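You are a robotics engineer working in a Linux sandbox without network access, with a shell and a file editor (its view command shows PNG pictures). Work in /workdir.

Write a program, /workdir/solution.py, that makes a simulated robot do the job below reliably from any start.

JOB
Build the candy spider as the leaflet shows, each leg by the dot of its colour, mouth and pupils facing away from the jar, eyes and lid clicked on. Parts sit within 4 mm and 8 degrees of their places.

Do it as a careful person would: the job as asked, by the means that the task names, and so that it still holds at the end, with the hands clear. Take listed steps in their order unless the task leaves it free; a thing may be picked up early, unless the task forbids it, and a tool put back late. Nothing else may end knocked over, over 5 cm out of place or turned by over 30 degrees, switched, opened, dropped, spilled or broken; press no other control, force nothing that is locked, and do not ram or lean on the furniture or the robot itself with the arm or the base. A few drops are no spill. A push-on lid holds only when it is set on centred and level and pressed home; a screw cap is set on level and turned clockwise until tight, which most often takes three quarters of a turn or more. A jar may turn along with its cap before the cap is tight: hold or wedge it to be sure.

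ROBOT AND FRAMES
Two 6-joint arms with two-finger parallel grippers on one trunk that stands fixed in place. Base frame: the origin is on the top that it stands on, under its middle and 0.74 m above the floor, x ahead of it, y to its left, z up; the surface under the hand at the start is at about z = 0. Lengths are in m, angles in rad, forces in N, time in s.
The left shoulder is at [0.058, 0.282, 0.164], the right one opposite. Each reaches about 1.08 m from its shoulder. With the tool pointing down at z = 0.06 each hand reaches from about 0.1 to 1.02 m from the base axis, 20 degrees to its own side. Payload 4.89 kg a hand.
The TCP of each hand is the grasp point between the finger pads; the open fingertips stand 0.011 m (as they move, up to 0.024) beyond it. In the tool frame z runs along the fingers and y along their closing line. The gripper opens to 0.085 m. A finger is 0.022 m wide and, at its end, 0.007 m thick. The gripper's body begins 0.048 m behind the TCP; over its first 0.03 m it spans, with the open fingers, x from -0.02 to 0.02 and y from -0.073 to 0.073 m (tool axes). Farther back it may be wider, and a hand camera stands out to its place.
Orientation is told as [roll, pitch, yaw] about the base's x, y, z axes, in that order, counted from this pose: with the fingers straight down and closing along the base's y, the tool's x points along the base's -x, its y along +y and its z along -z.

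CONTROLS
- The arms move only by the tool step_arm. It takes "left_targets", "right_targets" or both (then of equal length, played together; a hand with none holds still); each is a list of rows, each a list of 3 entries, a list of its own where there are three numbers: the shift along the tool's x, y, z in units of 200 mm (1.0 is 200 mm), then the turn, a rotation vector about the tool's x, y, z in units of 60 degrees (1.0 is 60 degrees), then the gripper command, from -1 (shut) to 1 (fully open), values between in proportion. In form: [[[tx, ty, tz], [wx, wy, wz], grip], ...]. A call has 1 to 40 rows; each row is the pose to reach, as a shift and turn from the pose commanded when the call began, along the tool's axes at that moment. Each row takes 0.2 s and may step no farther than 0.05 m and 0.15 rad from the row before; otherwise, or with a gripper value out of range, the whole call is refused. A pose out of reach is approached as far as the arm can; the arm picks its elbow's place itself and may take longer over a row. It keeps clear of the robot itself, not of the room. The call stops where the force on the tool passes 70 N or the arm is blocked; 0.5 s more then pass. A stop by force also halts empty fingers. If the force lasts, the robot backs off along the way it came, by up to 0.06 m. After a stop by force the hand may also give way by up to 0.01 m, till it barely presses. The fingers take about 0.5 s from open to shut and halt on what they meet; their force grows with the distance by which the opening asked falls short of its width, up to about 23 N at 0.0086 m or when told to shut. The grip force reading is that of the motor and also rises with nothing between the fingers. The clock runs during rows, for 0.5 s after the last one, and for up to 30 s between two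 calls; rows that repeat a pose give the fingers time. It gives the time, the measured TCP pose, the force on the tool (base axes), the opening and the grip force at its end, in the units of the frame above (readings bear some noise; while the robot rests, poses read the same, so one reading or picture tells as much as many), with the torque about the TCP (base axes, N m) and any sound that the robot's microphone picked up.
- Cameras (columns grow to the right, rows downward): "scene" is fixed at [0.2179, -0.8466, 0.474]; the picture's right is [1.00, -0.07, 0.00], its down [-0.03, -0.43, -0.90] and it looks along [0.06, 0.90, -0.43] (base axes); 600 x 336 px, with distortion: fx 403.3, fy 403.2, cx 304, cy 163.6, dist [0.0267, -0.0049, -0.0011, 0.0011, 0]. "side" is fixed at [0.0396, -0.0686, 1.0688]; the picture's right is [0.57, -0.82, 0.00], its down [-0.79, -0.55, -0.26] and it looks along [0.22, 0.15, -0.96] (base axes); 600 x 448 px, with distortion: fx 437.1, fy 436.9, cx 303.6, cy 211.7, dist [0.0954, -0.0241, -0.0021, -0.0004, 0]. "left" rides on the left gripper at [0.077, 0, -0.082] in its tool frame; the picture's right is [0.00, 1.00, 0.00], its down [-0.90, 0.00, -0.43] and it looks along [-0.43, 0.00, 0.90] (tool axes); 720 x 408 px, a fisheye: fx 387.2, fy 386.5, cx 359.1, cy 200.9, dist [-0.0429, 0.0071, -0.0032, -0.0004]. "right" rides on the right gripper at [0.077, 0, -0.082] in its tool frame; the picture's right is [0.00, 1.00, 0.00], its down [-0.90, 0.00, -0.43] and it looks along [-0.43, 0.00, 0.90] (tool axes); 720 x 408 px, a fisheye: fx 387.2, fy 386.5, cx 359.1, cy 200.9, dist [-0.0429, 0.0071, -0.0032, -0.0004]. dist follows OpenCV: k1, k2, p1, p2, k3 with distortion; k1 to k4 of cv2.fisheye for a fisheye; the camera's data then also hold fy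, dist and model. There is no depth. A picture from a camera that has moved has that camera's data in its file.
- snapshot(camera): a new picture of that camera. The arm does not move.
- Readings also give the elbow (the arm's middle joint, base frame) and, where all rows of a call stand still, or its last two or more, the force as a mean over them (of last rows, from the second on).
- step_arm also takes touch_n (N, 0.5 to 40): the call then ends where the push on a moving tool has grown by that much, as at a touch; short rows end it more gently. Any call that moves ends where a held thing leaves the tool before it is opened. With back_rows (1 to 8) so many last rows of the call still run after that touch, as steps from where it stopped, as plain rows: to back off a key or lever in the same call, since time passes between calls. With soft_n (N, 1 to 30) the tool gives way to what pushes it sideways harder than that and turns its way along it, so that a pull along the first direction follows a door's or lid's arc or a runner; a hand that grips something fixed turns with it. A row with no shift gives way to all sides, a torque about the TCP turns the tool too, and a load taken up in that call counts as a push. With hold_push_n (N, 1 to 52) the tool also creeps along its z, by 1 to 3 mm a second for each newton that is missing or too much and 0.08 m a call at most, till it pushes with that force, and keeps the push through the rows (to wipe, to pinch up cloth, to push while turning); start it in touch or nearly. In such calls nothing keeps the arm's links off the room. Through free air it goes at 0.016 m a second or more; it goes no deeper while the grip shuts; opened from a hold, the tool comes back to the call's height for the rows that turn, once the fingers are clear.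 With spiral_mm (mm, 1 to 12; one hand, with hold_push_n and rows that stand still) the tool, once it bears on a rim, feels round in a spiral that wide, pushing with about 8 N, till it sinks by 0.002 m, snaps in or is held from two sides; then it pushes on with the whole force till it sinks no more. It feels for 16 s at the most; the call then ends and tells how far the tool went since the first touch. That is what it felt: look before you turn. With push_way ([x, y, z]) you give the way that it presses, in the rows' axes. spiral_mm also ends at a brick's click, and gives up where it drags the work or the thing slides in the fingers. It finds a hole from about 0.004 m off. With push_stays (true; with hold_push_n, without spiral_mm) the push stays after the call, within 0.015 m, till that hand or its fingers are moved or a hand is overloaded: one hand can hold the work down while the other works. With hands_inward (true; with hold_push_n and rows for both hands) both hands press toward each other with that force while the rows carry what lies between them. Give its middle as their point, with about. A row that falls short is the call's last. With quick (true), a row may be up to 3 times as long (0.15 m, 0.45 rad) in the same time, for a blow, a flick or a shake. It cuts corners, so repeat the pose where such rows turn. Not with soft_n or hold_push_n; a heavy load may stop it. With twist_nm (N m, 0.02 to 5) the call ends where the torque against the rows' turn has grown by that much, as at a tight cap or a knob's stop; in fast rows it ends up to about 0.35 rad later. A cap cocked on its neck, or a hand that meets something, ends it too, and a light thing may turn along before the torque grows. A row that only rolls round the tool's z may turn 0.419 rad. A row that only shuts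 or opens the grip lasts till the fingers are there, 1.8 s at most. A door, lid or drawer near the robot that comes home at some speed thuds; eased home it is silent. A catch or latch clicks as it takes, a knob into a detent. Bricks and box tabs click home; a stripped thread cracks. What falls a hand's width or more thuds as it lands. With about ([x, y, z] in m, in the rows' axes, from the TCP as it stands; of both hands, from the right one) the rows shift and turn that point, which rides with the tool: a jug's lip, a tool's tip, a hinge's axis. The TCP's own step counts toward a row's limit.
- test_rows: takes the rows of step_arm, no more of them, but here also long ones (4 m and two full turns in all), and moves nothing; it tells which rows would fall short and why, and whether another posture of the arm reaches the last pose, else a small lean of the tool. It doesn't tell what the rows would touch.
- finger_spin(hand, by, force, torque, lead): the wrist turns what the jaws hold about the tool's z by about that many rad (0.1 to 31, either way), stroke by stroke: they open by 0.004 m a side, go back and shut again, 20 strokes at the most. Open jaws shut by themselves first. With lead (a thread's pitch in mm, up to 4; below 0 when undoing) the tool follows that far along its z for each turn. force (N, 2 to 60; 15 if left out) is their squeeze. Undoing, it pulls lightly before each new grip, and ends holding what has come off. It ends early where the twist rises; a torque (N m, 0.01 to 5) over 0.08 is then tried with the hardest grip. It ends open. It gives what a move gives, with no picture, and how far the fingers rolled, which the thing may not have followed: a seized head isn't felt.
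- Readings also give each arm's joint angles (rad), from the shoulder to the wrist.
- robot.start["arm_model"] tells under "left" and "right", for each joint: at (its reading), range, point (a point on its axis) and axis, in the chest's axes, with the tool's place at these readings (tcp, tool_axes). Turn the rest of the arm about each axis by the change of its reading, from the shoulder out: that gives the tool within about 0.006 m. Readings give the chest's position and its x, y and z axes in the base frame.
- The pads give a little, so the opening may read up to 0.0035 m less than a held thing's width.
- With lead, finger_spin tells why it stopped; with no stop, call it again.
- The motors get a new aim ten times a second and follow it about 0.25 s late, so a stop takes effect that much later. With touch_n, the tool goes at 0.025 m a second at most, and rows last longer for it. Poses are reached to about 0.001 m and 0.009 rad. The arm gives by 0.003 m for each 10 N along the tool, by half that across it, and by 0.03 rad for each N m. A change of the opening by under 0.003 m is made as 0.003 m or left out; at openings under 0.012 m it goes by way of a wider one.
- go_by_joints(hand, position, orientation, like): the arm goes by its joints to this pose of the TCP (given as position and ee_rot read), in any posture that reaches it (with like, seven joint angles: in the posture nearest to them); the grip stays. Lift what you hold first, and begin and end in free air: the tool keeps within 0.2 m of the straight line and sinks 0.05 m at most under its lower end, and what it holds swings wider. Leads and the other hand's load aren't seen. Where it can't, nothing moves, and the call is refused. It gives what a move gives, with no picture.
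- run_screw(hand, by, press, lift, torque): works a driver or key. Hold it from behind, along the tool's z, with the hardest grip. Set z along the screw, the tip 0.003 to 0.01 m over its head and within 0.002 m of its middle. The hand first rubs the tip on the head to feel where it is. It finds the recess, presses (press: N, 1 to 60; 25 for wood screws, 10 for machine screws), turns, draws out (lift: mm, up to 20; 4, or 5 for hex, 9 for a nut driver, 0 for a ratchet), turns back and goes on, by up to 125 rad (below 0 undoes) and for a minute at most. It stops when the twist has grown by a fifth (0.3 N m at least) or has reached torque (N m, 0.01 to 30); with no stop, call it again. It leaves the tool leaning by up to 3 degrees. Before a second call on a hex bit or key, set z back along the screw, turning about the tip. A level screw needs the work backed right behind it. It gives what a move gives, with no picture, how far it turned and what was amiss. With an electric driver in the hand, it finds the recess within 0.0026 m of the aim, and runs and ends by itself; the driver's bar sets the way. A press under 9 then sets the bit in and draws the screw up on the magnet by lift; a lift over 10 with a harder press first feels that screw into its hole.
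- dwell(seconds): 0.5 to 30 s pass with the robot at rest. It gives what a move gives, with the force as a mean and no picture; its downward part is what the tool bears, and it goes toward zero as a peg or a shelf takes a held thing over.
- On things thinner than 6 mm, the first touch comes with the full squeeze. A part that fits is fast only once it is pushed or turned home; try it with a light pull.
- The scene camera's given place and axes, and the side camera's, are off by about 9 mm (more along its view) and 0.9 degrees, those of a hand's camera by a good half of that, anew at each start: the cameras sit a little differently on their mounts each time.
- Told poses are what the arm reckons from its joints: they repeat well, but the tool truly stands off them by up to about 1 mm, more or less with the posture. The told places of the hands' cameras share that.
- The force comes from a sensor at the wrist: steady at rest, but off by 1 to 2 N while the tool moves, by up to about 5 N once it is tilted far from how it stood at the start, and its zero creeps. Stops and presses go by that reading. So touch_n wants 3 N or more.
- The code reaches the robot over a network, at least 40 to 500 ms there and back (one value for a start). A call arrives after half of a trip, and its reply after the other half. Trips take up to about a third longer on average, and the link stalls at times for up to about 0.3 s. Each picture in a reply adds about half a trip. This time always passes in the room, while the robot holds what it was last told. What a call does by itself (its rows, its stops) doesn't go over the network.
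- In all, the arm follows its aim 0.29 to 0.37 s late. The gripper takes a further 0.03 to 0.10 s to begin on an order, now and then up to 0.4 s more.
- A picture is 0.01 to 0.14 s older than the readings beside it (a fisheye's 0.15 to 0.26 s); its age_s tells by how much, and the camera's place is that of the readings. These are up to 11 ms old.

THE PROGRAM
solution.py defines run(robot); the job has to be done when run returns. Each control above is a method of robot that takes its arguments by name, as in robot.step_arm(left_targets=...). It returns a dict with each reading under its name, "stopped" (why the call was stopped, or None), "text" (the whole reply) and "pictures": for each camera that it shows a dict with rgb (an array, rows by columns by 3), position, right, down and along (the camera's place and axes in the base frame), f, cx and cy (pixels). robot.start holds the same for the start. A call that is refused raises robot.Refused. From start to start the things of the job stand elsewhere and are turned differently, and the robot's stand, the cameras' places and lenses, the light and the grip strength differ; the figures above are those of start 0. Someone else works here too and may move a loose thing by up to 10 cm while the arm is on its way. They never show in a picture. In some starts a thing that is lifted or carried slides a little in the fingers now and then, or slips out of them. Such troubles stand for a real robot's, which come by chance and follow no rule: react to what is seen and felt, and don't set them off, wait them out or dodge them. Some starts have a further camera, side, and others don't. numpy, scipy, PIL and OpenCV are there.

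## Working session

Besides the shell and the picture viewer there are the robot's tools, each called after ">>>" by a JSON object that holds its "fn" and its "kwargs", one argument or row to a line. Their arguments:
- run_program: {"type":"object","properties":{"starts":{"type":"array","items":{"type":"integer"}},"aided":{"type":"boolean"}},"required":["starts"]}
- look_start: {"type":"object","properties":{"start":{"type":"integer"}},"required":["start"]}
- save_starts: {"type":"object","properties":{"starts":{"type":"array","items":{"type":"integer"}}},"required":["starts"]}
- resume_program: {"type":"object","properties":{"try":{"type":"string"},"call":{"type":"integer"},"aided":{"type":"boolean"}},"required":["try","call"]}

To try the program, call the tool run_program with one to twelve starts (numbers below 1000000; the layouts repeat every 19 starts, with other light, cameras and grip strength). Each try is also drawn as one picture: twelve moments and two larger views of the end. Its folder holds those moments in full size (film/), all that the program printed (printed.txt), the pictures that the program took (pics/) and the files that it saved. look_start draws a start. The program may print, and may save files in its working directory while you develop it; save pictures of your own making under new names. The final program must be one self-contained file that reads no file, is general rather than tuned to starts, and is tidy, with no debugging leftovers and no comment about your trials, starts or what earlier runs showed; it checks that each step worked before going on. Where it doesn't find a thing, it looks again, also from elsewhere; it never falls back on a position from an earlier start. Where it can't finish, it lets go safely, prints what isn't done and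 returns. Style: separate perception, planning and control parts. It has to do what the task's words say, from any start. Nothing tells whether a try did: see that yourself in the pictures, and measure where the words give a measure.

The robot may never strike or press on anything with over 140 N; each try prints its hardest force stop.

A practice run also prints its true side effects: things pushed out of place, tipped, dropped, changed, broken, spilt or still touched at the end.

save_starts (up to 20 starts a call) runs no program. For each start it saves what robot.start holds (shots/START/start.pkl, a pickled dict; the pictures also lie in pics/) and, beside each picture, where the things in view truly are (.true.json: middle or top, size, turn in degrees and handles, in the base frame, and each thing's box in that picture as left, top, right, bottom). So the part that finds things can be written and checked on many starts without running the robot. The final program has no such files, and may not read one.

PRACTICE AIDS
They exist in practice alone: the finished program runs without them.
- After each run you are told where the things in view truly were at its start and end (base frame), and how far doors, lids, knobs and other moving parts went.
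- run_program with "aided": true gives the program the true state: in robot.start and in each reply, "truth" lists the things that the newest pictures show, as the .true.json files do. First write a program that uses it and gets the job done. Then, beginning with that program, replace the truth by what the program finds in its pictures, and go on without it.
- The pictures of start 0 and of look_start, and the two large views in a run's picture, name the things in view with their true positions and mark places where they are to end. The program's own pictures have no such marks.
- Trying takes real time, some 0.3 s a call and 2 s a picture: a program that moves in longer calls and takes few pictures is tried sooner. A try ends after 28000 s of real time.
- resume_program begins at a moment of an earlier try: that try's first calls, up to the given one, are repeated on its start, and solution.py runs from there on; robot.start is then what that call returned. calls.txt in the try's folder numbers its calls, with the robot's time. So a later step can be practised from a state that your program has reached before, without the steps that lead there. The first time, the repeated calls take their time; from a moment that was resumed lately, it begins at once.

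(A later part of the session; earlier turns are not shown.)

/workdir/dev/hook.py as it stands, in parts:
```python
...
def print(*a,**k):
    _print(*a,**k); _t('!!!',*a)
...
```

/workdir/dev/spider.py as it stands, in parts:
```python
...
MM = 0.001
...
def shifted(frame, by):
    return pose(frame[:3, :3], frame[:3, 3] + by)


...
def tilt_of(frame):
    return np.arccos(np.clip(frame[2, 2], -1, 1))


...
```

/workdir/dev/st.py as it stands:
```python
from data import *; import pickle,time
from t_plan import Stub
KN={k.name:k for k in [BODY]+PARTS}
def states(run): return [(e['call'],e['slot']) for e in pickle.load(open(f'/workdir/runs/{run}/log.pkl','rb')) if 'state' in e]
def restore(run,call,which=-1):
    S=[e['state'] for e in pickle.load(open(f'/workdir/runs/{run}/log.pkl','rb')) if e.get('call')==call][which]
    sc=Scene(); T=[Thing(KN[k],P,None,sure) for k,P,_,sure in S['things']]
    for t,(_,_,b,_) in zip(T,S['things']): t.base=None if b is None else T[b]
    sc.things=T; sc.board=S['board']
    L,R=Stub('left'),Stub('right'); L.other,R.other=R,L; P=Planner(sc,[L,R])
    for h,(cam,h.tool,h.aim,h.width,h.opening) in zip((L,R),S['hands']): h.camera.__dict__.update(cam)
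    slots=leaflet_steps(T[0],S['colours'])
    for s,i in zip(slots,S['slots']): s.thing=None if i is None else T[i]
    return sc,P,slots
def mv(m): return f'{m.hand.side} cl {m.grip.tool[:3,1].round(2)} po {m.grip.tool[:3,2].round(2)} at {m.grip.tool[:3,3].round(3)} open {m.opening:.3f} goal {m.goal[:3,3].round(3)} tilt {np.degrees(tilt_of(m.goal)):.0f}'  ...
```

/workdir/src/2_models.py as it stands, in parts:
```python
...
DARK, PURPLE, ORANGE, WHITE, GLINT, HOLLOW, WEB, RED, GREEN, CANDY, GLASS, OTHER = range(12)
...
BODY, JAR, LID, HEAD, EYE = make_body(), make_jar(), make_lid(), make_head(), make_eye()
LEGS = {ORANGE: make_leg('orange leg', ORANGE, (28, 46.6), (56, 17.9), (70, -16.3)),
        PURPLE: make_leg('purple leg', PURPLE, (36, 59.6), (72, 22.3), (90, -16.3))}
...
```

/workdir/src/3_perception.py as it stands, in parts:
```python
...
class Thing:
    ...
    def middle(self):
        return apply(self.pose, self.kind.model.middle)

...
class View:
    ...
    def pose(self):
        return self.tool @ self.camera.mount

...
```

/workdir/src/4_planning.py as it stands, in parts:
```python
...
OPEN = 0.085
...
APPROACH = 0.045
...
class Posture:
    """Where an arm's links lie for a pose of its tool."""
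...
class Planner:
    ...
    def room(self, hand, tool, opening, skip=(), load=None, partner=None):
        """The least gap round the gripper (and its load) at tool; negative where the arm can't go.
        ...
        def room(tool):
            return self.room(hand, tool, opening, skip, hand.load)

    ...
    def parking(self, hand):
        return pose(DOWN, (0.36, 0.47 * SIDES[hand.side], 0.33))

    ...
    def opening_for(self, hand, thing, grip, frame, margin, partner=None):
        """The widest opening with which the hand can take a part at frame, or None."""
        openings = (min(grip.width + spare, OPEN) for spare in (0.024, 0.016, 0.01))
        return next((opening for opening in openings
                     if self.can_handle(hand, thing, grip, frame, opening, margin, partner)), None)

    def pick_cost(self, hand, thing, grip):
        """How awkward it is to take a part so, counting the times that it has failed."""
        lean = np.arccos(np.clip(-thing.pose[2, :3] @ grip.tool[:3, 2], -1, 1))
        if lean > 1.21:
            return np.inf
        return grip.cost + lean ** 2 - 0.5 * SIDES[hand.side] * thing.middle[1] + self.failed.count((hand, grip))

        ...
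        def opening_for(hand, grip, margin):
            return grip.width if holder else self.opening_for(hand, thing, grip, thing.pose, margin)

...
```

```bash
cd /workdir && ./py - <<'EOF'
from st import *
import collections
for r,c in (('019_start4',367),('019_start11',325)):
    sc,P,slots=restore(r,c)
    th=[t for t in sc.things if t.kind is HEAD][0]
    print(r,th.pose.round(3),np.degrees(tilt_of(th.pose)),th.middle,th.lowest)
    for t in sc.things: print('  ',t.kind.name,t.middle.round(3),t.base is not None)
    for h in P.hands:
        for g in HEAD.grips:
            pc=P.pick_cost(h,th,g)
            if pc<np.inf:
                tool=th.pose@g.tool
                op=P.opening_for(h,th,g,th.pose,0.5*MM)
                rs=[P.room(h,shifted(tool,-b*tool[:3,2]),w,[th],None,(P.parking(h.other),OPEN)) for b,w in ((0,0.058),(APPROACH,0.058),(0,g.width))]
                if op or (abs(tool[2,1])<0.1 and max(rs)>-1): print(h.side,'cl',tool[:3,1].round(2),'po',tool[:3,2].round(2),'local po',g.tool[:3,2].round(2),round(pc,2),op,np.round(rs,4))
EOF
```

```text
019_start4 [[ 0.225 -0.176 -0.958  0.25 ]
 [ 0.001 -0.983  0.181  0.29 ]
 [-0.974 -0.042 -0.221  0.033]
 [ 0.     0.     0.     1.   ]] 102.7801640817192 [0.2325 0.2929 0.0291] 0.00454602543356674
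   body [ 0.369 -0.06   0.017] False
   orange leg [0.333 0.009 0.046] True
   orange leg [ 0.333 -0.129  0.046] True
   orange leg [ 0.375 -0.129  0.046] True
   orange leg [0.375 0.009 0.046] True
   purple leg [ 0.29  -0.008  0.053] True
   purple leg [ 0.418 -0.112  0.053] True
   purple leg [ 0.418 -0.008  0.053] True
   purple leg [ 0.29  -0.111  0.053] True
   jar [ 0.432 -0.06   0.05 ] True
   lid [ 0.432 -0.06   0.086] True
   head [0.233 0.293 0.029] False
   eye [0.506 0.348 0.018] False
   eye [0.367 0.311 0.018] False
left cl [-0.11 -0.95 -0.29] po [-0.49  0.31 -0.81] local po [ 0.68 -0.18  0.71] 2.74 0.07200000000000001 [0.0014 0.038  0.0014]
left cl [-0.11 -0.95 -0.29] po [-0.25  0.31 -0.92] local po [ 0.84 -0.22  0.5 ] 2.27 0.07200000000000001 [0.0032 0.0445 0.0031]
left cl [-0.11 -0.95 -0.29] po [ 0.01  0.29 -0.96] local po [ 0.93 -0.25  0.26] 1.78 0.07200000000000001 [0.0009 0.0439 0.0007]
left cl [-0.11 -0.95 -0.29] po [ 0.01  0.29 -0.96] local po [ 0.93 -0.25  0.26] 1.93 0.07200000000000001 [0.0057 0.0487 0.0055]
left cl [-0.23 -0.95  0.21] po [-0.74  0.03 -0.67] local po [0.48 0.13 0.87] 3.33 0.07200000000000001 [0.0029 0.0219 0.0028]
left cl [-0.23 -0.95  0.21] po [-0.56 -0.05 -0.83] local po [0.68 0.18 0.71] 2.71 0.07200000000000001 [0.0041 0.0322 0.0037]
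left cl [-0.23 -0.95  0.21] po [-0.33 -0.13 -0.94] local po [0.84 0.22 0.5 ] 2.08 0.07200000000000001 [0.0013 0.0404 0.0007]
left cl [-0.23 -0.95  0.21] po [-0.33 -0.13 -0.94] local po [0.84 0.22 0.5 ] 2.23 0.07200000000000001 [0.006  0.0426 0.0054]
left cl [0.11 0.95 0.29] po [ 0.01  0.29 -0.96] local po [ 0.93 -0.25  0.26] 1.78 0.07200000000000001 [0.0009 0.0439 0.0007]
left cl [0.11 0.95 0.29] po [ 0.01  0.29 -0.96] local po [ 0.93 -0.25  0.26] 1.93 0.07200000000000001 [0.0057 0.0487 0.0055]
left cl [0.11 0.95 0.29] po [-0.25  0.31 -0.92] local po [ 0.84 -0.22  0.5 ] 2.27 0.07200000000000001 [0.0032 0.0445 0.0031]
left cl [0.11 0.95 0.29] po [-0.49  0.31 -0.81] local po [ 0.68 -0.18  0.71] 2.74 0.07200000000000001 [0.0014 0.038  0.0014]
left cl [0.11 0.95 0.29] po [-0.7   0.28 -0.66] local po [ 0.48 -0.13  0.87] 3.35 0.07200000000000001 [0.0002 0.0298 0.0005]
left cl [0.18 0.98 0.04] po [-0.28  0.09 -0.95] local po [ 0.87 -0.    0.5 ] 2.04 0.07200000000000001 [0.0071 0.046  0.0057]
left cl [0.18 0.98 0.04] po [-0.28  0.09 -0.95] local po [ 0.87 -0.    0.5 ] 2.19 0.07200000000000001 [0.0119 0.0486 0.0105]
left cl [0.18 0.98 0.04] po [-0.52  0.13 -0.85] local po [ 0.71 -0.    0.71] 2.53 0.07200000000000001 [0.0058 0.0369 0.0045]
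left cl [0.18 0.98 0.04] po [-0.52  0.13 -0.85] local po [ 0.71 -0.    0.71] 2.68 0.07200000000000001 [0.01   0.0384 0.0087]
left cl [0.18 0.98 0.04] po [-0.72  0.16 -0.68] local po [0.5  0.   0.87] 3.15 0.07200000000000001 [0.0054 0.0279 0.0045]
left cl [0.18 0.98 0.04] po [-0.72  0.16 -0.68] local po [0.5  0.   0.87] 3.3 0.07200000000000001 [0.0088 0.0281 0.0078]
left cl [0.18 0.98 0.04] po [-0.87  0.18 -0.47] local po [0.26 0.   0.97] 3.91 0.07200000000000001 [0.0062 0.0166 0.0056]
left cl [0.18 0.98 0.04] po [-0.87  0.18 -0.47] local po [0.26 0.   0.97] 4.06 0.07200000000000001 [0.0085 0.0177 0.0079]
left cl [ 0.23  0.95 -0.21] po [-0.33 -0.13 -0.94] local po [0.84 0.22 0.5 ] 2.08 0.07200000000000001 [0.0013 0.0404 0.0007]
left cl [ 0.23  0.95 -0.21] po [-0.33 -0.13 -0.94] local po [0.84 0.22 0.5 ] 2.23 0.07200000000000001 [0.006  0.0426 0.0054]
left cl [ 0.23  0.95 -0.21] po [-0.56 -0.05 -0.83] local po [0.68 0.18 0.71] 2.71 0.07200000000000001 [0.0041 0.0322 0.0037]
left cl [ 0.23  0.95 -0.21] po [-0.74  0.03 -0.67] local po [0.48 0.13 0.87] 3.33 0.07200000000000001 [0.0029 0.0219 0.0028]
left cl [ 0.23  0.95 -0.21] po [-0.88  0.11 -0.46] local po [0.25 0.07 0.97] 3.93 0.07200000000000001 [0.0003 0.0108 0.0005]
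left cl [ 0.23  0.95 -0.21] po [-0.88  0.11 -0.46] local po [0.25 0.07 0.97] 4.08 0.07200000000000001 [0.0026 0.0108 0.0028]
right cl [-0.18 -0.98 -0.04] po [-0.87  0.18 -0.47] local po [ 0.26 -0.    0.97] 4.21 None [-0.0225 -0.0015 -0.0225]
right cl [-0.18 -0.98 -0.04] po [-0.87  0.18 -0.47] local po [ 0.26 -0.    0.97] 4.36 None [-0.0202  0.0008 -0.0202]
right cl [-0.18 -0.98 -0.04] po [-0.72  0.16 -0.68] local po [ 0.5  -0.    0.87] 3.44 0.07200000000000001 [0.0046 0.0279 0.0045]
right cl [-0.18 -0.98 -0.04] po [-0.72  0.16 -0.68] local po [ 0.5  -0.    0.87] 3.59 0.07200000000000001 [0.006  0.0281 0.006 ]
right cl [-0.18 -0.98 -0.04] po [-0.52  0.13 -0.85] local po [ 0.71 -0.    0.71] 2.82 None [-1.      0.0369 -1.    ]
right cl [-0.18 -0.98 -0.04] po [-0.52  0.13 -0.85] local po [ 0.71 -0.    0.71] 2.97 None [0.01   0.0384 0.0087]
right cl [-0.23 -0.95  0.21] po [-0.74  0.03 -0.67] local po [0.48 0.13 0.87] 3.62 0.07200000000000001 [0.0029 0.0219 0.0028]
right cl [0.18 0.98 0.04] po [-0.72  0.16 -0.68] local po [0.5  0.   0.87] 3.44 None [-1.      0.0279 -1.    ]
right cl [0.18 0.98 0.04] po [-0.72  0.16 -0.68] local po [0.5  0.   0.87] 3.59 None [-1.      0.0281 -1.    ]
right cl [0.18 0.98 0.04] po [-0.87  0.18 -0.47] local po [0.26 0.   0.97] 4.21 0.07200000000000001 [0.0062 0.0166 0.0056]
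right cl [0.18 0.98 0.04] po [-0.87  0.18 -0.47] local po [0.26 0.   0.97] 4.36 0.07200000000000001 [0.0085 0.0177 0.0079]
right cl [ 0.23  0.95 -0.21] po [-0.74  0.03 -0.67] local po [0.48 0.13 0.87] 3.62 0.07200000000000001 [0.0029 0.0219 0.0028]
right cl [ 0.23  0.95 -0.21] po [-0.88  0.11 -0.46] local po [0.25 0.07 0.97] 4.22 0.07200000000000001 [0.0003 0.0108 0.0005]
right cl [ 0.23  0.95 -0.21] po [-0.88  0.11 -0.46] local po [0.25 0.07 0.97] 4.37 0.07200000000000001 [0.0026 0.0108 0.0028]
019_start11 [[ 0.139  0.355 -0.925  0.234]
 [ 0.819  0.485  0.309  0.198]
 [ 0.557 -0.8   -0.223  0.033]
 [ 0.     0.     0.     1.   ]] 102.90430501272093 [0.2167 0.204  0.0292] 0.004462201236956589
   body [ 0.318 -0.06   0.017] False
   orange leg [0.282 0.009 0.046] True
   orange leg [ 0.282 -0.129  0.046] True
   orange leg [ 0.324 -0.129  0.046] True
   orange leg [0.324 0.009 0.046] True
   purple leg [ 0.239 -0.009  0.052] True
   purple leg [ 0.367 -0.112  0.053] True
   purple leg [ 0.367 -0.009  0.052] True
   purple leg [ 0.239 -0.112  0.052] True
   jar [ 0.381 -0.06   0.05 ] True
   lid [ 0.381 -0.06   0.086] True
   head [0.217 0.204 0.029] False
   eye [0.324 0.324 0.014] False
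   eye [0.408 0.327 0.015] False
left cl [0.23 0.92 0.33] po [ 0.31  0.26 -0.92] local po [-0.26  0.97 -0.  ] 1.79 0.07200000000000001 [0.0023 0.036  0.0024]
left cl [0.23 0.92 0.33] po [ 0.06  0.33 -0.94] local po [-0.25  0.93  0.26] 2.0 0.07200000000000001 [0.0044 0.0342 0.0044]
left cl [0.23 0.92 0.33] po [-0.2   0.38 -0.91] local po [-0.22  0.84  0.5 ] 2.33 0.07200000000000001 [0.0019 0.03   0.002 ]
left cl [0.3  0.95 0.08] po [-0.01  0.09 -1.  ] local po [-0.48  0.84  0.26] 1.74 0.07200000000000001 [0.008  0.0444 0.0067]
left cl [0.3  0.95 0.08] po [-0.01  0.09 -1.  ] local po [-0.48  0.84  0.26] 1.89 0.07200000000000001 [0.013  0.048  0.0116]
left cl [0.3  0.95 0.08] po [-0.26  0.16 -0.95] local po [-0.43  0.75  0.5 ] 2.09 0.07200000000000001 [0.0056 0.0391 0.0044]
left cl [0.3  0.95 0.08] po [-0.26  0.16 -0.95] local po [-0.43  0.75  0.5 ] 2.24 0.07200000000000001 [0.0104 0.0422 0.0092]
left cl [0.3  0.95 0.08] po [-0.49  0.23 -0.84] local po [-0.35  0.61  0.71] 2.57 0.07200000000000001 [0.0043 0.034  0.0032]
left cl [0.3  0.95 0.08] po [-0.49  0.23 -0.84] local po [-0.35  0.61  0.71] 2.72 0.07200000000000001 [0.0085 0.0366 0.0074]
left cl [0.3  0.95 0.08] po [-0.68  0.27 -0.68] local po [-0.25  0.43  0.87] 3.2 0.07200000000000001 [0.0039 0.0288 0.0031]
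left cl [0.3  0.95 0.08] po [-0.68  0.27 -0.68] local po [-0.25  0.43  0.87] 3.35 0.07200000000000001 [0.0073 0.0319 0.0065]
left cl [0.3  0.95 0.08] po [-0.83  0.3  -0.47] local po [-0.13  0.22  0.97] 3.95 0.07200000000000001 [0.0017 0.0177 0.0042]
left cl [0.3  0.95 0.08] po [-0.83  0.3  -0.47] local po [-0.13  0.22  0.97] 4.1 0.07200000000000001 [0.0066 0.0202 0.0066]
left cl [ 0.35  0.92 -0.17] po [-0.33 -0.05 -0.94] local po [-0.61  0.61  0.5 ] 2.11 0.07200000000000001 [0.0026 0.045  0.0018]
left cl [ 0.35  0.92 -0.17] po [-0.33 -0.05 -0.94] local po [-0.61  0.61  0.5 ] 2.26 0.07200000000000001 [0.0073 0.0497 0.0065]
left cl [ 0.35  0.92 -0.17] po [-0.55  0.05 -0.84] local po [-0.5   0.5   0.71] 2.59 0.07200000000000001 [0.0012 0.0389 0.0006]
left cl [ 0.35  0.92 -0.17] po [-0.55  0.05 -0.84] local po [-0.5   0.5   0.71] 2.74 0.07200000000000001 [0.0054 0.043  0.0048]
left cl [ 0.35  0.92 -0.17] po [-0.72  0.15 -0.67] local po [-0.35  0.35  0.87] 3.21 0.07200000000000001 [0.0009 0.0312 0.0005]
left cl [ 0.35  0.92 -0.17] po [-0.72  0.15 -0.67] local po [-0.35  0.35  0.87] 3.36 0.07200000000000001 [0.0042 0.0345 0.0039]
left cl [ 0.35  0.92 -0.17] po [-0.85  0.24 -0.46] local po [-0.18  0.18  0.97] 3.96 0.07200000000000001 [0.0016 0.0216 0.0016]
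left cl [ 0.35  0.92 -0.17] po [-0.85  0.24 -0.46] local po [-0.18  0.18  0.97] 4.11 0.07200000000000001 [0.0039 0.0245 0.0039]
left cl [-0.23 -0.92 -0.33] po [-0.2   0.38 -0.91] local po [-0.22  0.84  0.5 ] 2.33 0.07200000000000001 [0.0019 0.03   0.002 ]
left cl [-0.23 -0.92 -0.33] po [ 0.06  0.33 -0.94] local po [-0.25  0.93  0.26] 2.0 0.07200000000000001 [0.0044 0.0342 0.0044]
left cl [-0.23 -0.92 -0.33] po [ 0.31  0.26 -0.92] local po [-0.26  0.97 -0.  ] 1.79 0.07200000000000001 [0.0023 0.036  0.0024]
left cl [-0.3  -0.95 -0.08] po [-0.26  0.16 -0.95] local po [-0.43  0.75  0.5 ] 2.09 0.07200000000000001 [0.0056 0.0391 0.0044]
left cl [-0.3  -0.95 -0.08] po [-0.26  0.16 -0.95] local po [-0.43  0.75  0.5 ] 2.24 0.07200000000000001 [0.0104 0.0422 0.0092]
left cl [-0.3  -0.95 -0.08] po [-0.01  0.09 -1.  ] local po [-0.48  0.84  0.26] 1.74 0.07200000000000001 [0.008  0.0444 0.0067]
left cl [-0.3  -0.95 -0.08] po [-0.01  0.09 -1.  ] local po [-0.48  0.84  0.26] 1.89 0.07200000000000001 [0.013  0.048  0.0116]
right cl [0.23 0.92 0.33] po [-0.2   0.38 -0.91] local po [-0.22  0.84  0.5 ] 2.54 0.07200000000000001 [0.0019 0.03   0.002 ]
right cl [0.3  0.95 0.08] po [-0.49  0.23 -0.84] local po [-0.35  0.61  0.71] 2.78 None [-1.     0.034 -1.   ]
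right cl [0.3  0.95 0.08] po [-0.49  0.23 -0.84] local po [-0.35  0.61  0.71] 2.93 None [-1.      0.0366 -1.    ]
right cl [0.3  0.95 0.08] po [-0.68  0.27 -0.68] local po [-0.25  0.43  0.87] 3.4 0.07200000000000001 [0.0039 0.0288 0.0031]
right cl [0.3  0.95 0.08] po [-0.68  0.27 -0.68] local po [-0.25  0.43  0.87] 3.55 0.07200000000000001 [0.0073 0.0319 0.0065]
right cl [0.3  0.95 0.08] po [-0.83  0.3  -0.47] local po [-0.13  0.22  0.97] 4.16 0.07200000000000001 [0.0017 0.0177 0.0042]
right cl [0.3  0.95 0.08] po [-0.83  0.3  -0.47] local po [-0.13  0.22  0.97] 4.31 0.07200000000000001 [0.0066 0.0202 0.0066]
right cl [ 0.35  0.92 -0.17] po [-0.72  0.15 -0.67] local po [-0.35  0.35  0.87] 3.41 0.07200000000000001 [0.0009 0.0312 0.0005]
right cl [ 0.35  0.92 -0.17] po [-0.72  0.15 -0.67] local po [-0.35  0.35  0.87] 3.56 0.07200000000000001 [0.0042 0.0345 0.0039]
right cl [ 0.35  0.92 -0.17] po [-0.85  0.24 -0.46] local po [-0.18  0.18  0.97] 4.17 0.07200000000000001 [0.0016 0.0216 0.0016]
right cl [ 0.35  0.92 -0.17] po [-0.85  0.24 -0.46] local po [-0.18  0.18  0.97] 4.32 0.07200000000000001 [0.0039 0.0245 0.0039]
right cl [-0.23 -0.92 -0.33] po [-0.2   0.38 -0.91] local po [-0.22  0.84  0.5 ] 2.54 0.07200000000000001 [0.0019 0.03   0.002 ]
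right cl [-0.3  -0.95 -0.08] po [-0.83  0.3  -0.47] local po [-0.13  0.22  0.97] 4.16 None [-0.0227 -0.0017 -0.0227]
right cl [-0.3  -0.95 -0.08] po [-0.83  0.3  -0.47] local po [-0.13  0.22  0.97] 4.31 None [-0.0204 -0.0024 -0.0204]
right cl [-0.3  -0.95 -0.08] po [-0.68  0.27 -0.68] local po [-0.25  0.43  0.87] 3.4 0.07200000000000001 [0.0039 0.0262 0.0031]
right cl [-0.3  -0.95 -0.08] po [-0.68  0.27 -0.68] local po [-0.25  0.43  0.87] 3.55 0.07200000000000001 [0.0073 0.0278 0.0065]
right cl [-0.3  -0.95 -0.08] po [-0.49  0.23 -0.84] local po [-0.35  0.61  0.71] 2.78 0.07200000000000001 [0.0043 0.034  0.0032]
right cl [-0.3  -0.95 -0.08] po [-0.49  0.23 -0.84] local po [-0.35  0.61  0.71] 2.93 0.07200000000000001 [0.0085 0.0366 0.0074]
right cl [-0.3  -0.95 -0.08] po [-0.26  0.16 -0.95] local po [-0.43  0.75  0.5 ] 2.29 None [0.0056 0.0391 0.0044]
right cl [-0.3  -0.95 -0.08] po [-0.26  0.16 -0.95] local po [-0.43  0.75  0.5 ] 2.44 None [0.0104 0.0422 0.0092]
right cl [-0.35 -0.92  0.17] po [-0.72  0.15 -0.67] local po [-0.35  0.35  0.87] 3.41 0.07200000000000001 [0.0009 0.0288 0.0005]
right cl [-0.35 -0.92  0.17] po [-0.72  0.15 -0.67] local po [-0.35  0.35  0.87] 3.56 0.07200000000000001 [0.0042 0.0305 0.0039]
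right cl [-0.35 -0.92  0.17] po [-0.55  0.05 -0.84] local po [-0.5   0.5   0.71] 2.79 0.07200000000000001 [0.0012 0.0389 0.0006]
right cl [-0.35 -0.92  0.17] po [-0.55  0.05 -0.84] local po [-0.5   0.5   0.71] 2.94 0.07200000000000001 [0.0054 0.043  0.0048]
```

```bash
cd /workdir && ./py - <<'EOF'
from st import *
sc,P,slots=restore('019_start14',275)
th=[t for t in sc.things if t.kind is LEGS[PURPLE] and tilt_of(t.pose)>1][0]
print(th.pose.round(3),th.middle,th.lowest)
slot=[s for s in slots if s.thing is None][0]
for h in P.hands:
    for g in th.kind.side_grips:
        pc=P.pick_cost(h,th,g)
        if pc<np.inf:
            tool=th.pose@g.tool
            op=P.opening_for(h,th,g,th.pose,0.5*MM)
            rs=[P.room(h,shifted(tool,-b*tool[:3,2]),w,[th],None,(P.parking(h.other),OPEN)) for b,w in ((0,0.02),(APPROACH,0.02),(0,g.width))]
            po=Posture(h.side,tool)
            print(h.side,'at',tool[:3,3].round(3),'cl',tool[:3,1].round(2),'po',tool[:3,2].round(2),round(pc,2),op,np.round(rs,4),po.reachable,round(po.roll,2))
EOF
grep -n -B3 -A12 'left the fingers' runs/019_start14/trace.txt | head -60
```

```text
[[-0.975 -0.019 -0.22   0.143]
 [-0.22  -0.     0.976  0.039]
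 [-0.019  1.    -0.004  0.007]
 [ 0.     0.     0.     1.   ]] [0.0944 0.0536 0.006 ] 7.905015908523261e-05
left at [0.063 0.024 0.026] cl [-0.98  0.21 -0.02] po [ 0.02  0.   -1.  ] -0.03 None [-1. -1. -1.] True 2.59
left at [0.063 0.024 0.027] cl [-0.98  0.21 -0.02] po [ 0.02  0.   -1.  ] 0.12 None [-1. -1. -1.] True 2.59
left at [0.061 0.018 0.025] cl [-0.98  0.21 -0.02] po [ 0.09  0.33 -0.94] 0.45 None [-1. -1. -1.] True 2.72
left at [0.061 0.017 0.026] cl [-0.98  0.21 -0.02] po [ 0.09  0.33 -0.94] 0.6 None [-1. -1. -1.] True 2.72
left at [0.064 0.031 0.025] cl [-0.98  0.21 -0.02] po [-0.05 -0.33 -0.94] 0.44 None [-1. -1. -1.] True 2.45
left at [0.064 0.032 0.026] cl [-0.98  0.21 -0.02] po [-0.05 -0.33 -0.94] 0.59 None [-1. -1. -1.] True 2.45
left at [0.063 0.024 0.026] cl [ 0.98 -0.21  0.02] po [ 0.02  0.   -1.  ] -0.03 None [-1. -1. -1.] True -0.56
left at [0.063 0.024 0.027] cl [ 0.98 -0.21  0.02] po [ 0.02  0.   -1.  ] 0.12 None [-1. -1. -1.] True -0.56
left at [0.064 0.031 0.025] cl [ 0.98 -0.21  0.02] po [-0.05 -0.33 -0.94] 0.44 None [-1. -1. -1.] True -0.7
left at [0.064 0.032 0.026] cl [ 0.98 -0.21  0.02] po [-0.05 -0.33 -0.94] 0.59 None [-1. -1. -1.] True -0.7
left at [0.061 0.018 0.025] cl [ 0.98 -0.21  0.02] po [ 0.09  0.33 -0.94] 0.45 None [-1. -1. -1.] True -0.42
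left at [0.061 0.017 0.026] cl [ 0.98 -0.21  0.02] po [ 0.09  0.33 -0.94] 0.6 None [-1. -1. -1.] True -0.42
left at [0.141 0.044 0.027] cl [0.98 0.22 0.02] po [ 0.02  0.   -1.  ] -0.03 None [-0.0023  0.0427 -0.0023] True -0.34
left at [0.141 0.044 0.029] cl [0.98 0.22 0.02] po [ 0.02  0.   -1.  ] 0.12 None [-0.0008  0.0442 -0.0008] True -0.34
left at [0.14  0.051 0.026] cl [0.98 0.22 0.02] po [ 0.09 -0.33 -0.94] 0.45 None [-0.0058  0.0417 -0.0004] True -0.43
left at [0.14  0.052 0.028] cl [0.98 0.22 0.02] po [ 0.09 -0.33 -0.94] 0.6 None [-0.0044  0.0431  0.001 ] True -0.43
left at [0.143 0.037 0.026] cl [0.98 0.22 0.02] po [-0.06  0.33 -0.94] 0.44 None [-0.0057  0.0364 -0.0058] True -0.25
left at [0.143 0.037 0.028] cl [0.98 0.22 0.02] po [-0.06  0.33 -0.94] 0.59 None [-0.0043  0.0379 -0.0044] True -0.25
left at [0.141 0.044 0.027] cl [-0.98 -0.22 -0.02] po [ 0.02  0.   -1.  ] -0.03 None [-0.0023  0.0427 -0.0023] True 2.8
left at [0.141 0.044 0.029] cl [-0.98 -0.22 -0.02] po [ 0.02  0.   -1.  ] 0.12 None [-0.0008  0.0442 -0.0008] True 2.8
left at [0.143 0.037 0.026] cl [-0.98 -0.22 -0.02] po [-0.06  0.33 -0.94] 0.44 None [-0.0057  0.0364 -0.0058] True 2.89
left at [0.143 0.037 0.028] cl [-0.98 -0.22 -0.02] po [-0.06  0.33 -0.94] 0.59 None [-0.0043  0.0379 -0.0044] True 2.89
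left at [0.14  0.051 0.026] cl [-0.98 -0.22 -0.02] po [ 0.09 -0.33 -0.94] 0.45 None [-0.0058  0.0417 -0.0004] True 2.71
left at [0.14  0.052 0.028] cl [-0.98 -0.22 -0.02] po [ 0.09 -0.33 -0.94] 0.6 None [-0.0044  0.0431  0.001 ] True 2.71
left at [0.074 0.056 0.026] cl [-0.85  0.52 -0.02] po [ 0.02  0.   -1.  ] -0.03 None [-1. -1. -1.] True 2.19
left at [0.074 0.056 0.028] cl [-0.85  0.52 -0.02] po [ 0.02  0.   -1.  ] 0.12 None [-1. -1. -1.] True 2.19
left at [0.071 0.05  0.025] cl [-0.85  0.52 -0.02] po [ 0.2   0.29 -0.94] 0.45 None [-1. -1. -1.] True 2.41
left at [0.07  0.05  0.026] cl [-0.85  0.52 -0.02] po [ 0.2   0.29 -0.94] 0.6 None [-1. -1. -1.] True 2.41
left at [0.078 0.062 0.025] cl [-0.85  0.52 -0.02] po [-0.16 -0.29 -0.94] 0.44 None [-1. -1. -1.] True 1.94
left at [0.078 0.063 0.026] cl [-0.85  0.52 -0.02] po [-0.16 -0.29 -0.94] 0.59 None [-1. -1. -1.] True 1.94
left at [0.074 0.056 0.026] cl [ 0.85 -0.52  0.02] po [ 0.02  0.   -1.  ] -0.03 None [-1. -1. -1.] True -0.95
left at [0.074 0.056 0.028] cl [ 0.85 -0.52  0.02] po [ 0.02  0.   -1.  ] 0.12 None [-1. -1. -1.] True -0.95
left at [0.078 0.062 0.025] cl [ 0.85 -0.52  0.02] po [-0.16 -0.29 -0.94] 0.44 None [-1.      0.0408 -1.    ] True -1.2
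left at [0.078 0.063 0.026] cl [ 0.85 -0.52  0.02] po [-0.16 -0.29 -0.94] 0.59 None [-1.      0.0422 -1.    ] True -1.2
left at [0.071 0.05  0.025] cl [ 0.85 -0.52  0.02] po [ 0.2   0.29 -0.94] 0.45 None [-1. -1. -1.] True -0.73
left at [0.07  0.05  0.026] cl [ 0.85 -0.52  0.02] po [ 0.2   0.29 -0.94] 0.6 None [-1. -1. -1.] True -0.73
right at [0.063 0.024 0.026] cl [-0.98  0.21 -0.02] po [ 0.02  0.   -1.  ] 0.03 None [-1. -1. -1.] True 0.09
right at [0.063 0.024 0.027] cl [-0.98  0.21 -0.02] po [ 0.02  0.   -1.  ] 0.18 None [-1. -1. -1.] True 0.09
right at [0.061 0.018 0.025] cl [-0.98  0.21 -0.02] po [ 0.09  0.33 -0.94] 0.5 None [-1. -1. -1.] True 0.11
right at [0.061 0.017 0.026] cl [-0.98  0.21 -0.02] po [ 0.09  0.33 -0.94] 0.65 None [-1. -1. -1.] True 0.11
right at [0.064 0.031 0.025] cl [-0.98  0.21 -0.02] po [-0.05 -0.33 -0.94] 0.5 None [-1. -1. -1.] True 0.06
right at [0.064 0.032 0.026] cl [-0.98  0.21 -0.02] po [-0.05 -0.33 -0.94] 0.65 None [-1. -1. -1.] True 0.06
right at [0.063 0.024 0.026] cl [ 0.98 -0.21  0.02] po [ 0.02  0.   -1.  ] 0.03 None [-1. -1. -1.] False -3.05
right at [0.063 0.024 0.027] cl [ 0.98 -0.21  0.02] po [ 0.02  0.   -1.  ] 0.18 None [-1. -1. -1.] False -3.05
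right at [0.064 0.031 0.025] cl [ 0.98 -0.21  0.02] po [-0.05 -0.33 -0.94] 0.5 None [-1. -1. -1.] False -3.08
right at [0.064 0.032 0.026] cl [ 0.98 -0.21  0.02] po [-0.05 -0.33 -0.94] 0.65 None [-1. -1. -1.] False -3.08
right at [0.061 0.018 0.025] cl [ 0.98 -0.21  0.02] po [ 0.09  0.33 -0.94] 0.5 None [-1. -1. -1.] False -3.03
right at [0.061 0.017 0.026] cl [ 0.98 -0.21  0.02] po [ 0.09  0.33 -0.94] 0.65 None [-1. -1. -1.] False -3.03
right at [0.141 0.044 0.027] cl [0.98 0.22 0.02] po [ 0.02  0.   -1.  ] 0.03 None [-1. -1. -1.] True -2.47
right at [0.141 0.044 0.029] cl [0.98 0.22 0.02] po [ 0.02  0.   -1.  ] 0.18 None [-1. -1. -1.] True -2.47
right at [0.14  0.051 0.026] cl [0.98 0.22 0.02] po [ 0.09 -0.33 -0.94] 0.5 None [-1. -1. -1.] True -2.61
right at [0.14  0.052 0.028] cl [0.98 0.22 0.02] po [ 0.09 -0.33 -0.94] 0.65 None [-1. -1. -1.] True -2.61
right at [0.143 0.037 0.026] cl [0.98 0.22 0.02] po [-0.06  0.33 -0.94] 0.5 None [-0.0057  0.0364 -0.0058] True -2.34
right at [0.143 0.037 0.028] cl [0.98 0.22 0.02] po [-0.06  0.33 -0.94] 0.65 None [-0.0043  0.0379 -0.0044] True -2.34
right at [0.141 0.044 0.027] cl [-0.98 -0.22 -0.02] po [ 0.02  0.   -1.  ] 0.03 None [-1. -1. -1.] True 0.67
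right at [0.141 0.044 0.029] cl [-0.98 -0.22 -0.02] po [ 0.02  0.   -1.  ] 0.18 None [-1. -1. -1.] True 0.67
right at [0.143 0.037 0.026] cl [-0.98 -0.22 -0.02] po [-0.06  0.33 -0.94] 0.5 None [-0.0057  0.0364 -0.0058] True 0.8
right at [0.143 0.037 0.028] cl [-0.98 -0.22 -0.02] po [-0.06  0.33 -0.94] 0.65 None [-0.0043  0.0379 -0.0044] True 0.8
right at [0.14  0.051 0.026] cl [-0.98 -0.22 -0.02] po [ 0.09 -0.33 -0.94] 0.5 None [-1. -1. -1.] True 0.54
right at [0.14  0.052 0.028] cl [-0.98 -0.22 -0.02] po [ 0.09 -0.33 -0.94] 0.65 None [-1. -1. -1.] True 0.54
right at [0.074 0.056 0.026] cl [-0.85  0.52 -0.02] po [ 0.02  0.   -1.  ] 0.03 None [-1. -1. -1.] True -0.24
right at [0.074 0.056 0.028] cl [-0.85  0.52 -0.02] po [ 0.02  0.   -1.  ] 0.18 None [-1. -1. -1.] True -0.24
right at [0.071 0.05  0.025] cl [-0.85  0.52 -0.02] po [ 0.2   0.29 -0.94] 0.51 None [-1. -1. -1.] True -0.27
right at [0.07  0.05  0.026] cl [-0.85  0.52 -0.02] po [ 0.2   0.29 -0.94] 0.66 None [-1. -1. -1.] True -0.27
right at [0.078 0.062 0.025] cl [-0.85  0.52 -0.02] po [-0.16 -0.29 -0.94] 0.49 None [-1. -1. -1.] True -0.2
right at [0.078 0.063 0.026] cl [-0.85  0.52 -0.02] po [-0.16 -0.29 -0.94] 0.64 None [-1. -1. -1.] True -0.2
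right at [0.074 0.056 0.026] cl [ 0.85 -0.52  0.02] po [ 0.02  0.   -1.  ] 0.03 None [-1. -1. -1.] True 2.9
right at [0.074 0.056 0.028] cl [ 0.85 -0.52  0.02] po [ 0.02  0.   -1.  ] 0.18 None [-1. -1. -1.] True 2.9
right at [0.078 0.062 0.025] cl [ 0.85 -0.52  0.02] po [-0.16 -0.29 -0.94] 0.49 None [-1. -1. -1.] True 2.95
right at [0.078 0.063 0.026] cl [ 0.85 -0.52  0.02] po [-0.16 -0.29 -0.94] 0.64 None [-1. -1. -1.] True 2.95
right at [0.071 0.05  0.025] cl [ 0.85 -0.52  0.02] po [ 0.2   0.29 -0.94] 0.51 None [-1. -1. -1.] True 2.87
right at [0.07  0.05  0.026] cl [ 0.85 -0.52  0.02] po [ 0.2   0.29 -0.94] 0.66 None [-1. -1. -1.] True 2.87
271-    #250 l n2 t567 [0.2138 0.1612 0.0962] F [0.8 0.2 1. ] w 0.012   
272-    #251 l n5 t568 [0.2137 0.1611 0.1221] F [-0.2  0.3 -0.1] w 0.012   
273-    #252 l n27 t574 [0.2264 0.0945 0.19  ] F [ 1.2  0.7 -0.1] w 0.0  stopped in row 21 (left hand): the held thing left the tool; the commanded pose  
274:!!! purple leg at 141 degrees: the purple leg left the fingers
275-    #253 l n5 t576 [0.2264 0.0946 0.2197] F [-0.1 -0.5  0.2] w 0.0 {'touch_n': 15}  
276-    #254 l n6 t578 [0.2299 0.0919 0.1186] F [ 0.6 -0.4  0.5] w 0.0   
277-    #255 l n2 t580 [0.2298 0.0919 0.1186] F [ 0.5 -0.2  0.5] w 0.0852   
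278-    #257 l n30 t587 [0.2986 0.0782 0.1295] F [ 0.  -0.4 -1.5] w 0.0852   
279-    #258 l n4 t589 [0.2979 0.0783 0.0956] F [ 0.9 -0.1 -0.4] w 0.0852   
280-    #260 l n20 t594 [ 0.2012 -0.01    0.1225] F [1.7 0.8 0.1] w 0.0852   
281-  locate purple leg [256, 259, 261] at [0.2366 0.1106 0.0188] tilt 46 s0.02 m-0.18 ERR [142.6  58.6  12.8] yaw -17.8 tilt 46.5/90 1.1s
282-  locate purple leg [256, 259, 261] at [0.0945 0.0537 0.0058] tilt 90 s0.72 m0.95 ERR [ 0.5  1.7 -0.2] yaw -0.2 tilt 90.0/90 1.0s
283-    #262 l n9 t600 [0.1323 0.0026 0.0912] F [ 1.1 -0.6 -0.6] w 0.0852   
284-    #264 l n35 t608 [0.1554 0.0591 0.1302] F [ 0.4 -0.2 -1.4] w 0.0852   
285-    #265 l n8 t611 [0.1582 0.0663 0.0898] F [ 0.3  0.2 -0.6] w 0.0852   
286-    #267 l n40 t620 [-0.0561  0.1989  0.2366] F [1.2 1.8 1.9] w 0.0852   
--
571-    #503 l n2 t1466 [0.3365 0.4303 0.0255] F [-0.5  2.3 -0.7] w 0.0213   
572-    #504 l n4 t1468 [0.3368 0.4312 0.0452] F [-1.   1.5 -2.7] w 0.0213   
573-    #505 l n31 t1472 [0.3924 0.3728 0.1004] F [-0.4  1.  -1.3] w 0.0  stopped in row 18 (left hand): the held thing left the tool; the commanded pose  
574:!!! right eye: the eye left the fingers
575-    #506 l n5 t1474 [0.392  0.3725 0.1304] F [-0.3  2.6 -1.6] w 0.0 {'touch_n': 15}  
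576-    #507 l n15 t1478 [0.4009 0.3414 0.0683] F [ 0.4  1.4 -0.3] w 0.0   
577-    #508 l n2 t1480 [0.4007 0.3411 0.0683] F [0.  0.7 0.2] w 0.0849   
578-    #510 l n37 t1489 [0.4123 0.3476 0.0662] F [ 1.1  0.8 -1.6] w 0.0849   
579-    #512 l n23 t1495 [0.4028 0.3819 0.0668] F [-0.5  0.5 -2.2] w 0.0849   
580-    #514 l n35 t1504 [0.365  0.3202 0.0861] F [ 0.8  0.9 -0.5] w 0.0849   
581-  locate eye [509, 511, 513, 515] at [0.3914 0.3605 0.0097] tilt 76 s0.29 m0.30 ERR [-7.6 10.5 -7.3] yaw -161.4 tilt 75.6/168 0.7s
582-  locate eye [509, 511, 513, 515] at [0.3991 0.3494 0.0168] tilt 168 s0.68 m0.80 ERR [ 0.1 -0.6 -0.2] yaw 178.1 tilt 168.5/168 0.7s
583-== right eye (call 515, 909s)
584-  choose eye of 1: None 0.0s
585-  choose eye of 48: None 0.0s
586-  choose eye of 1152: None 18.0s
```

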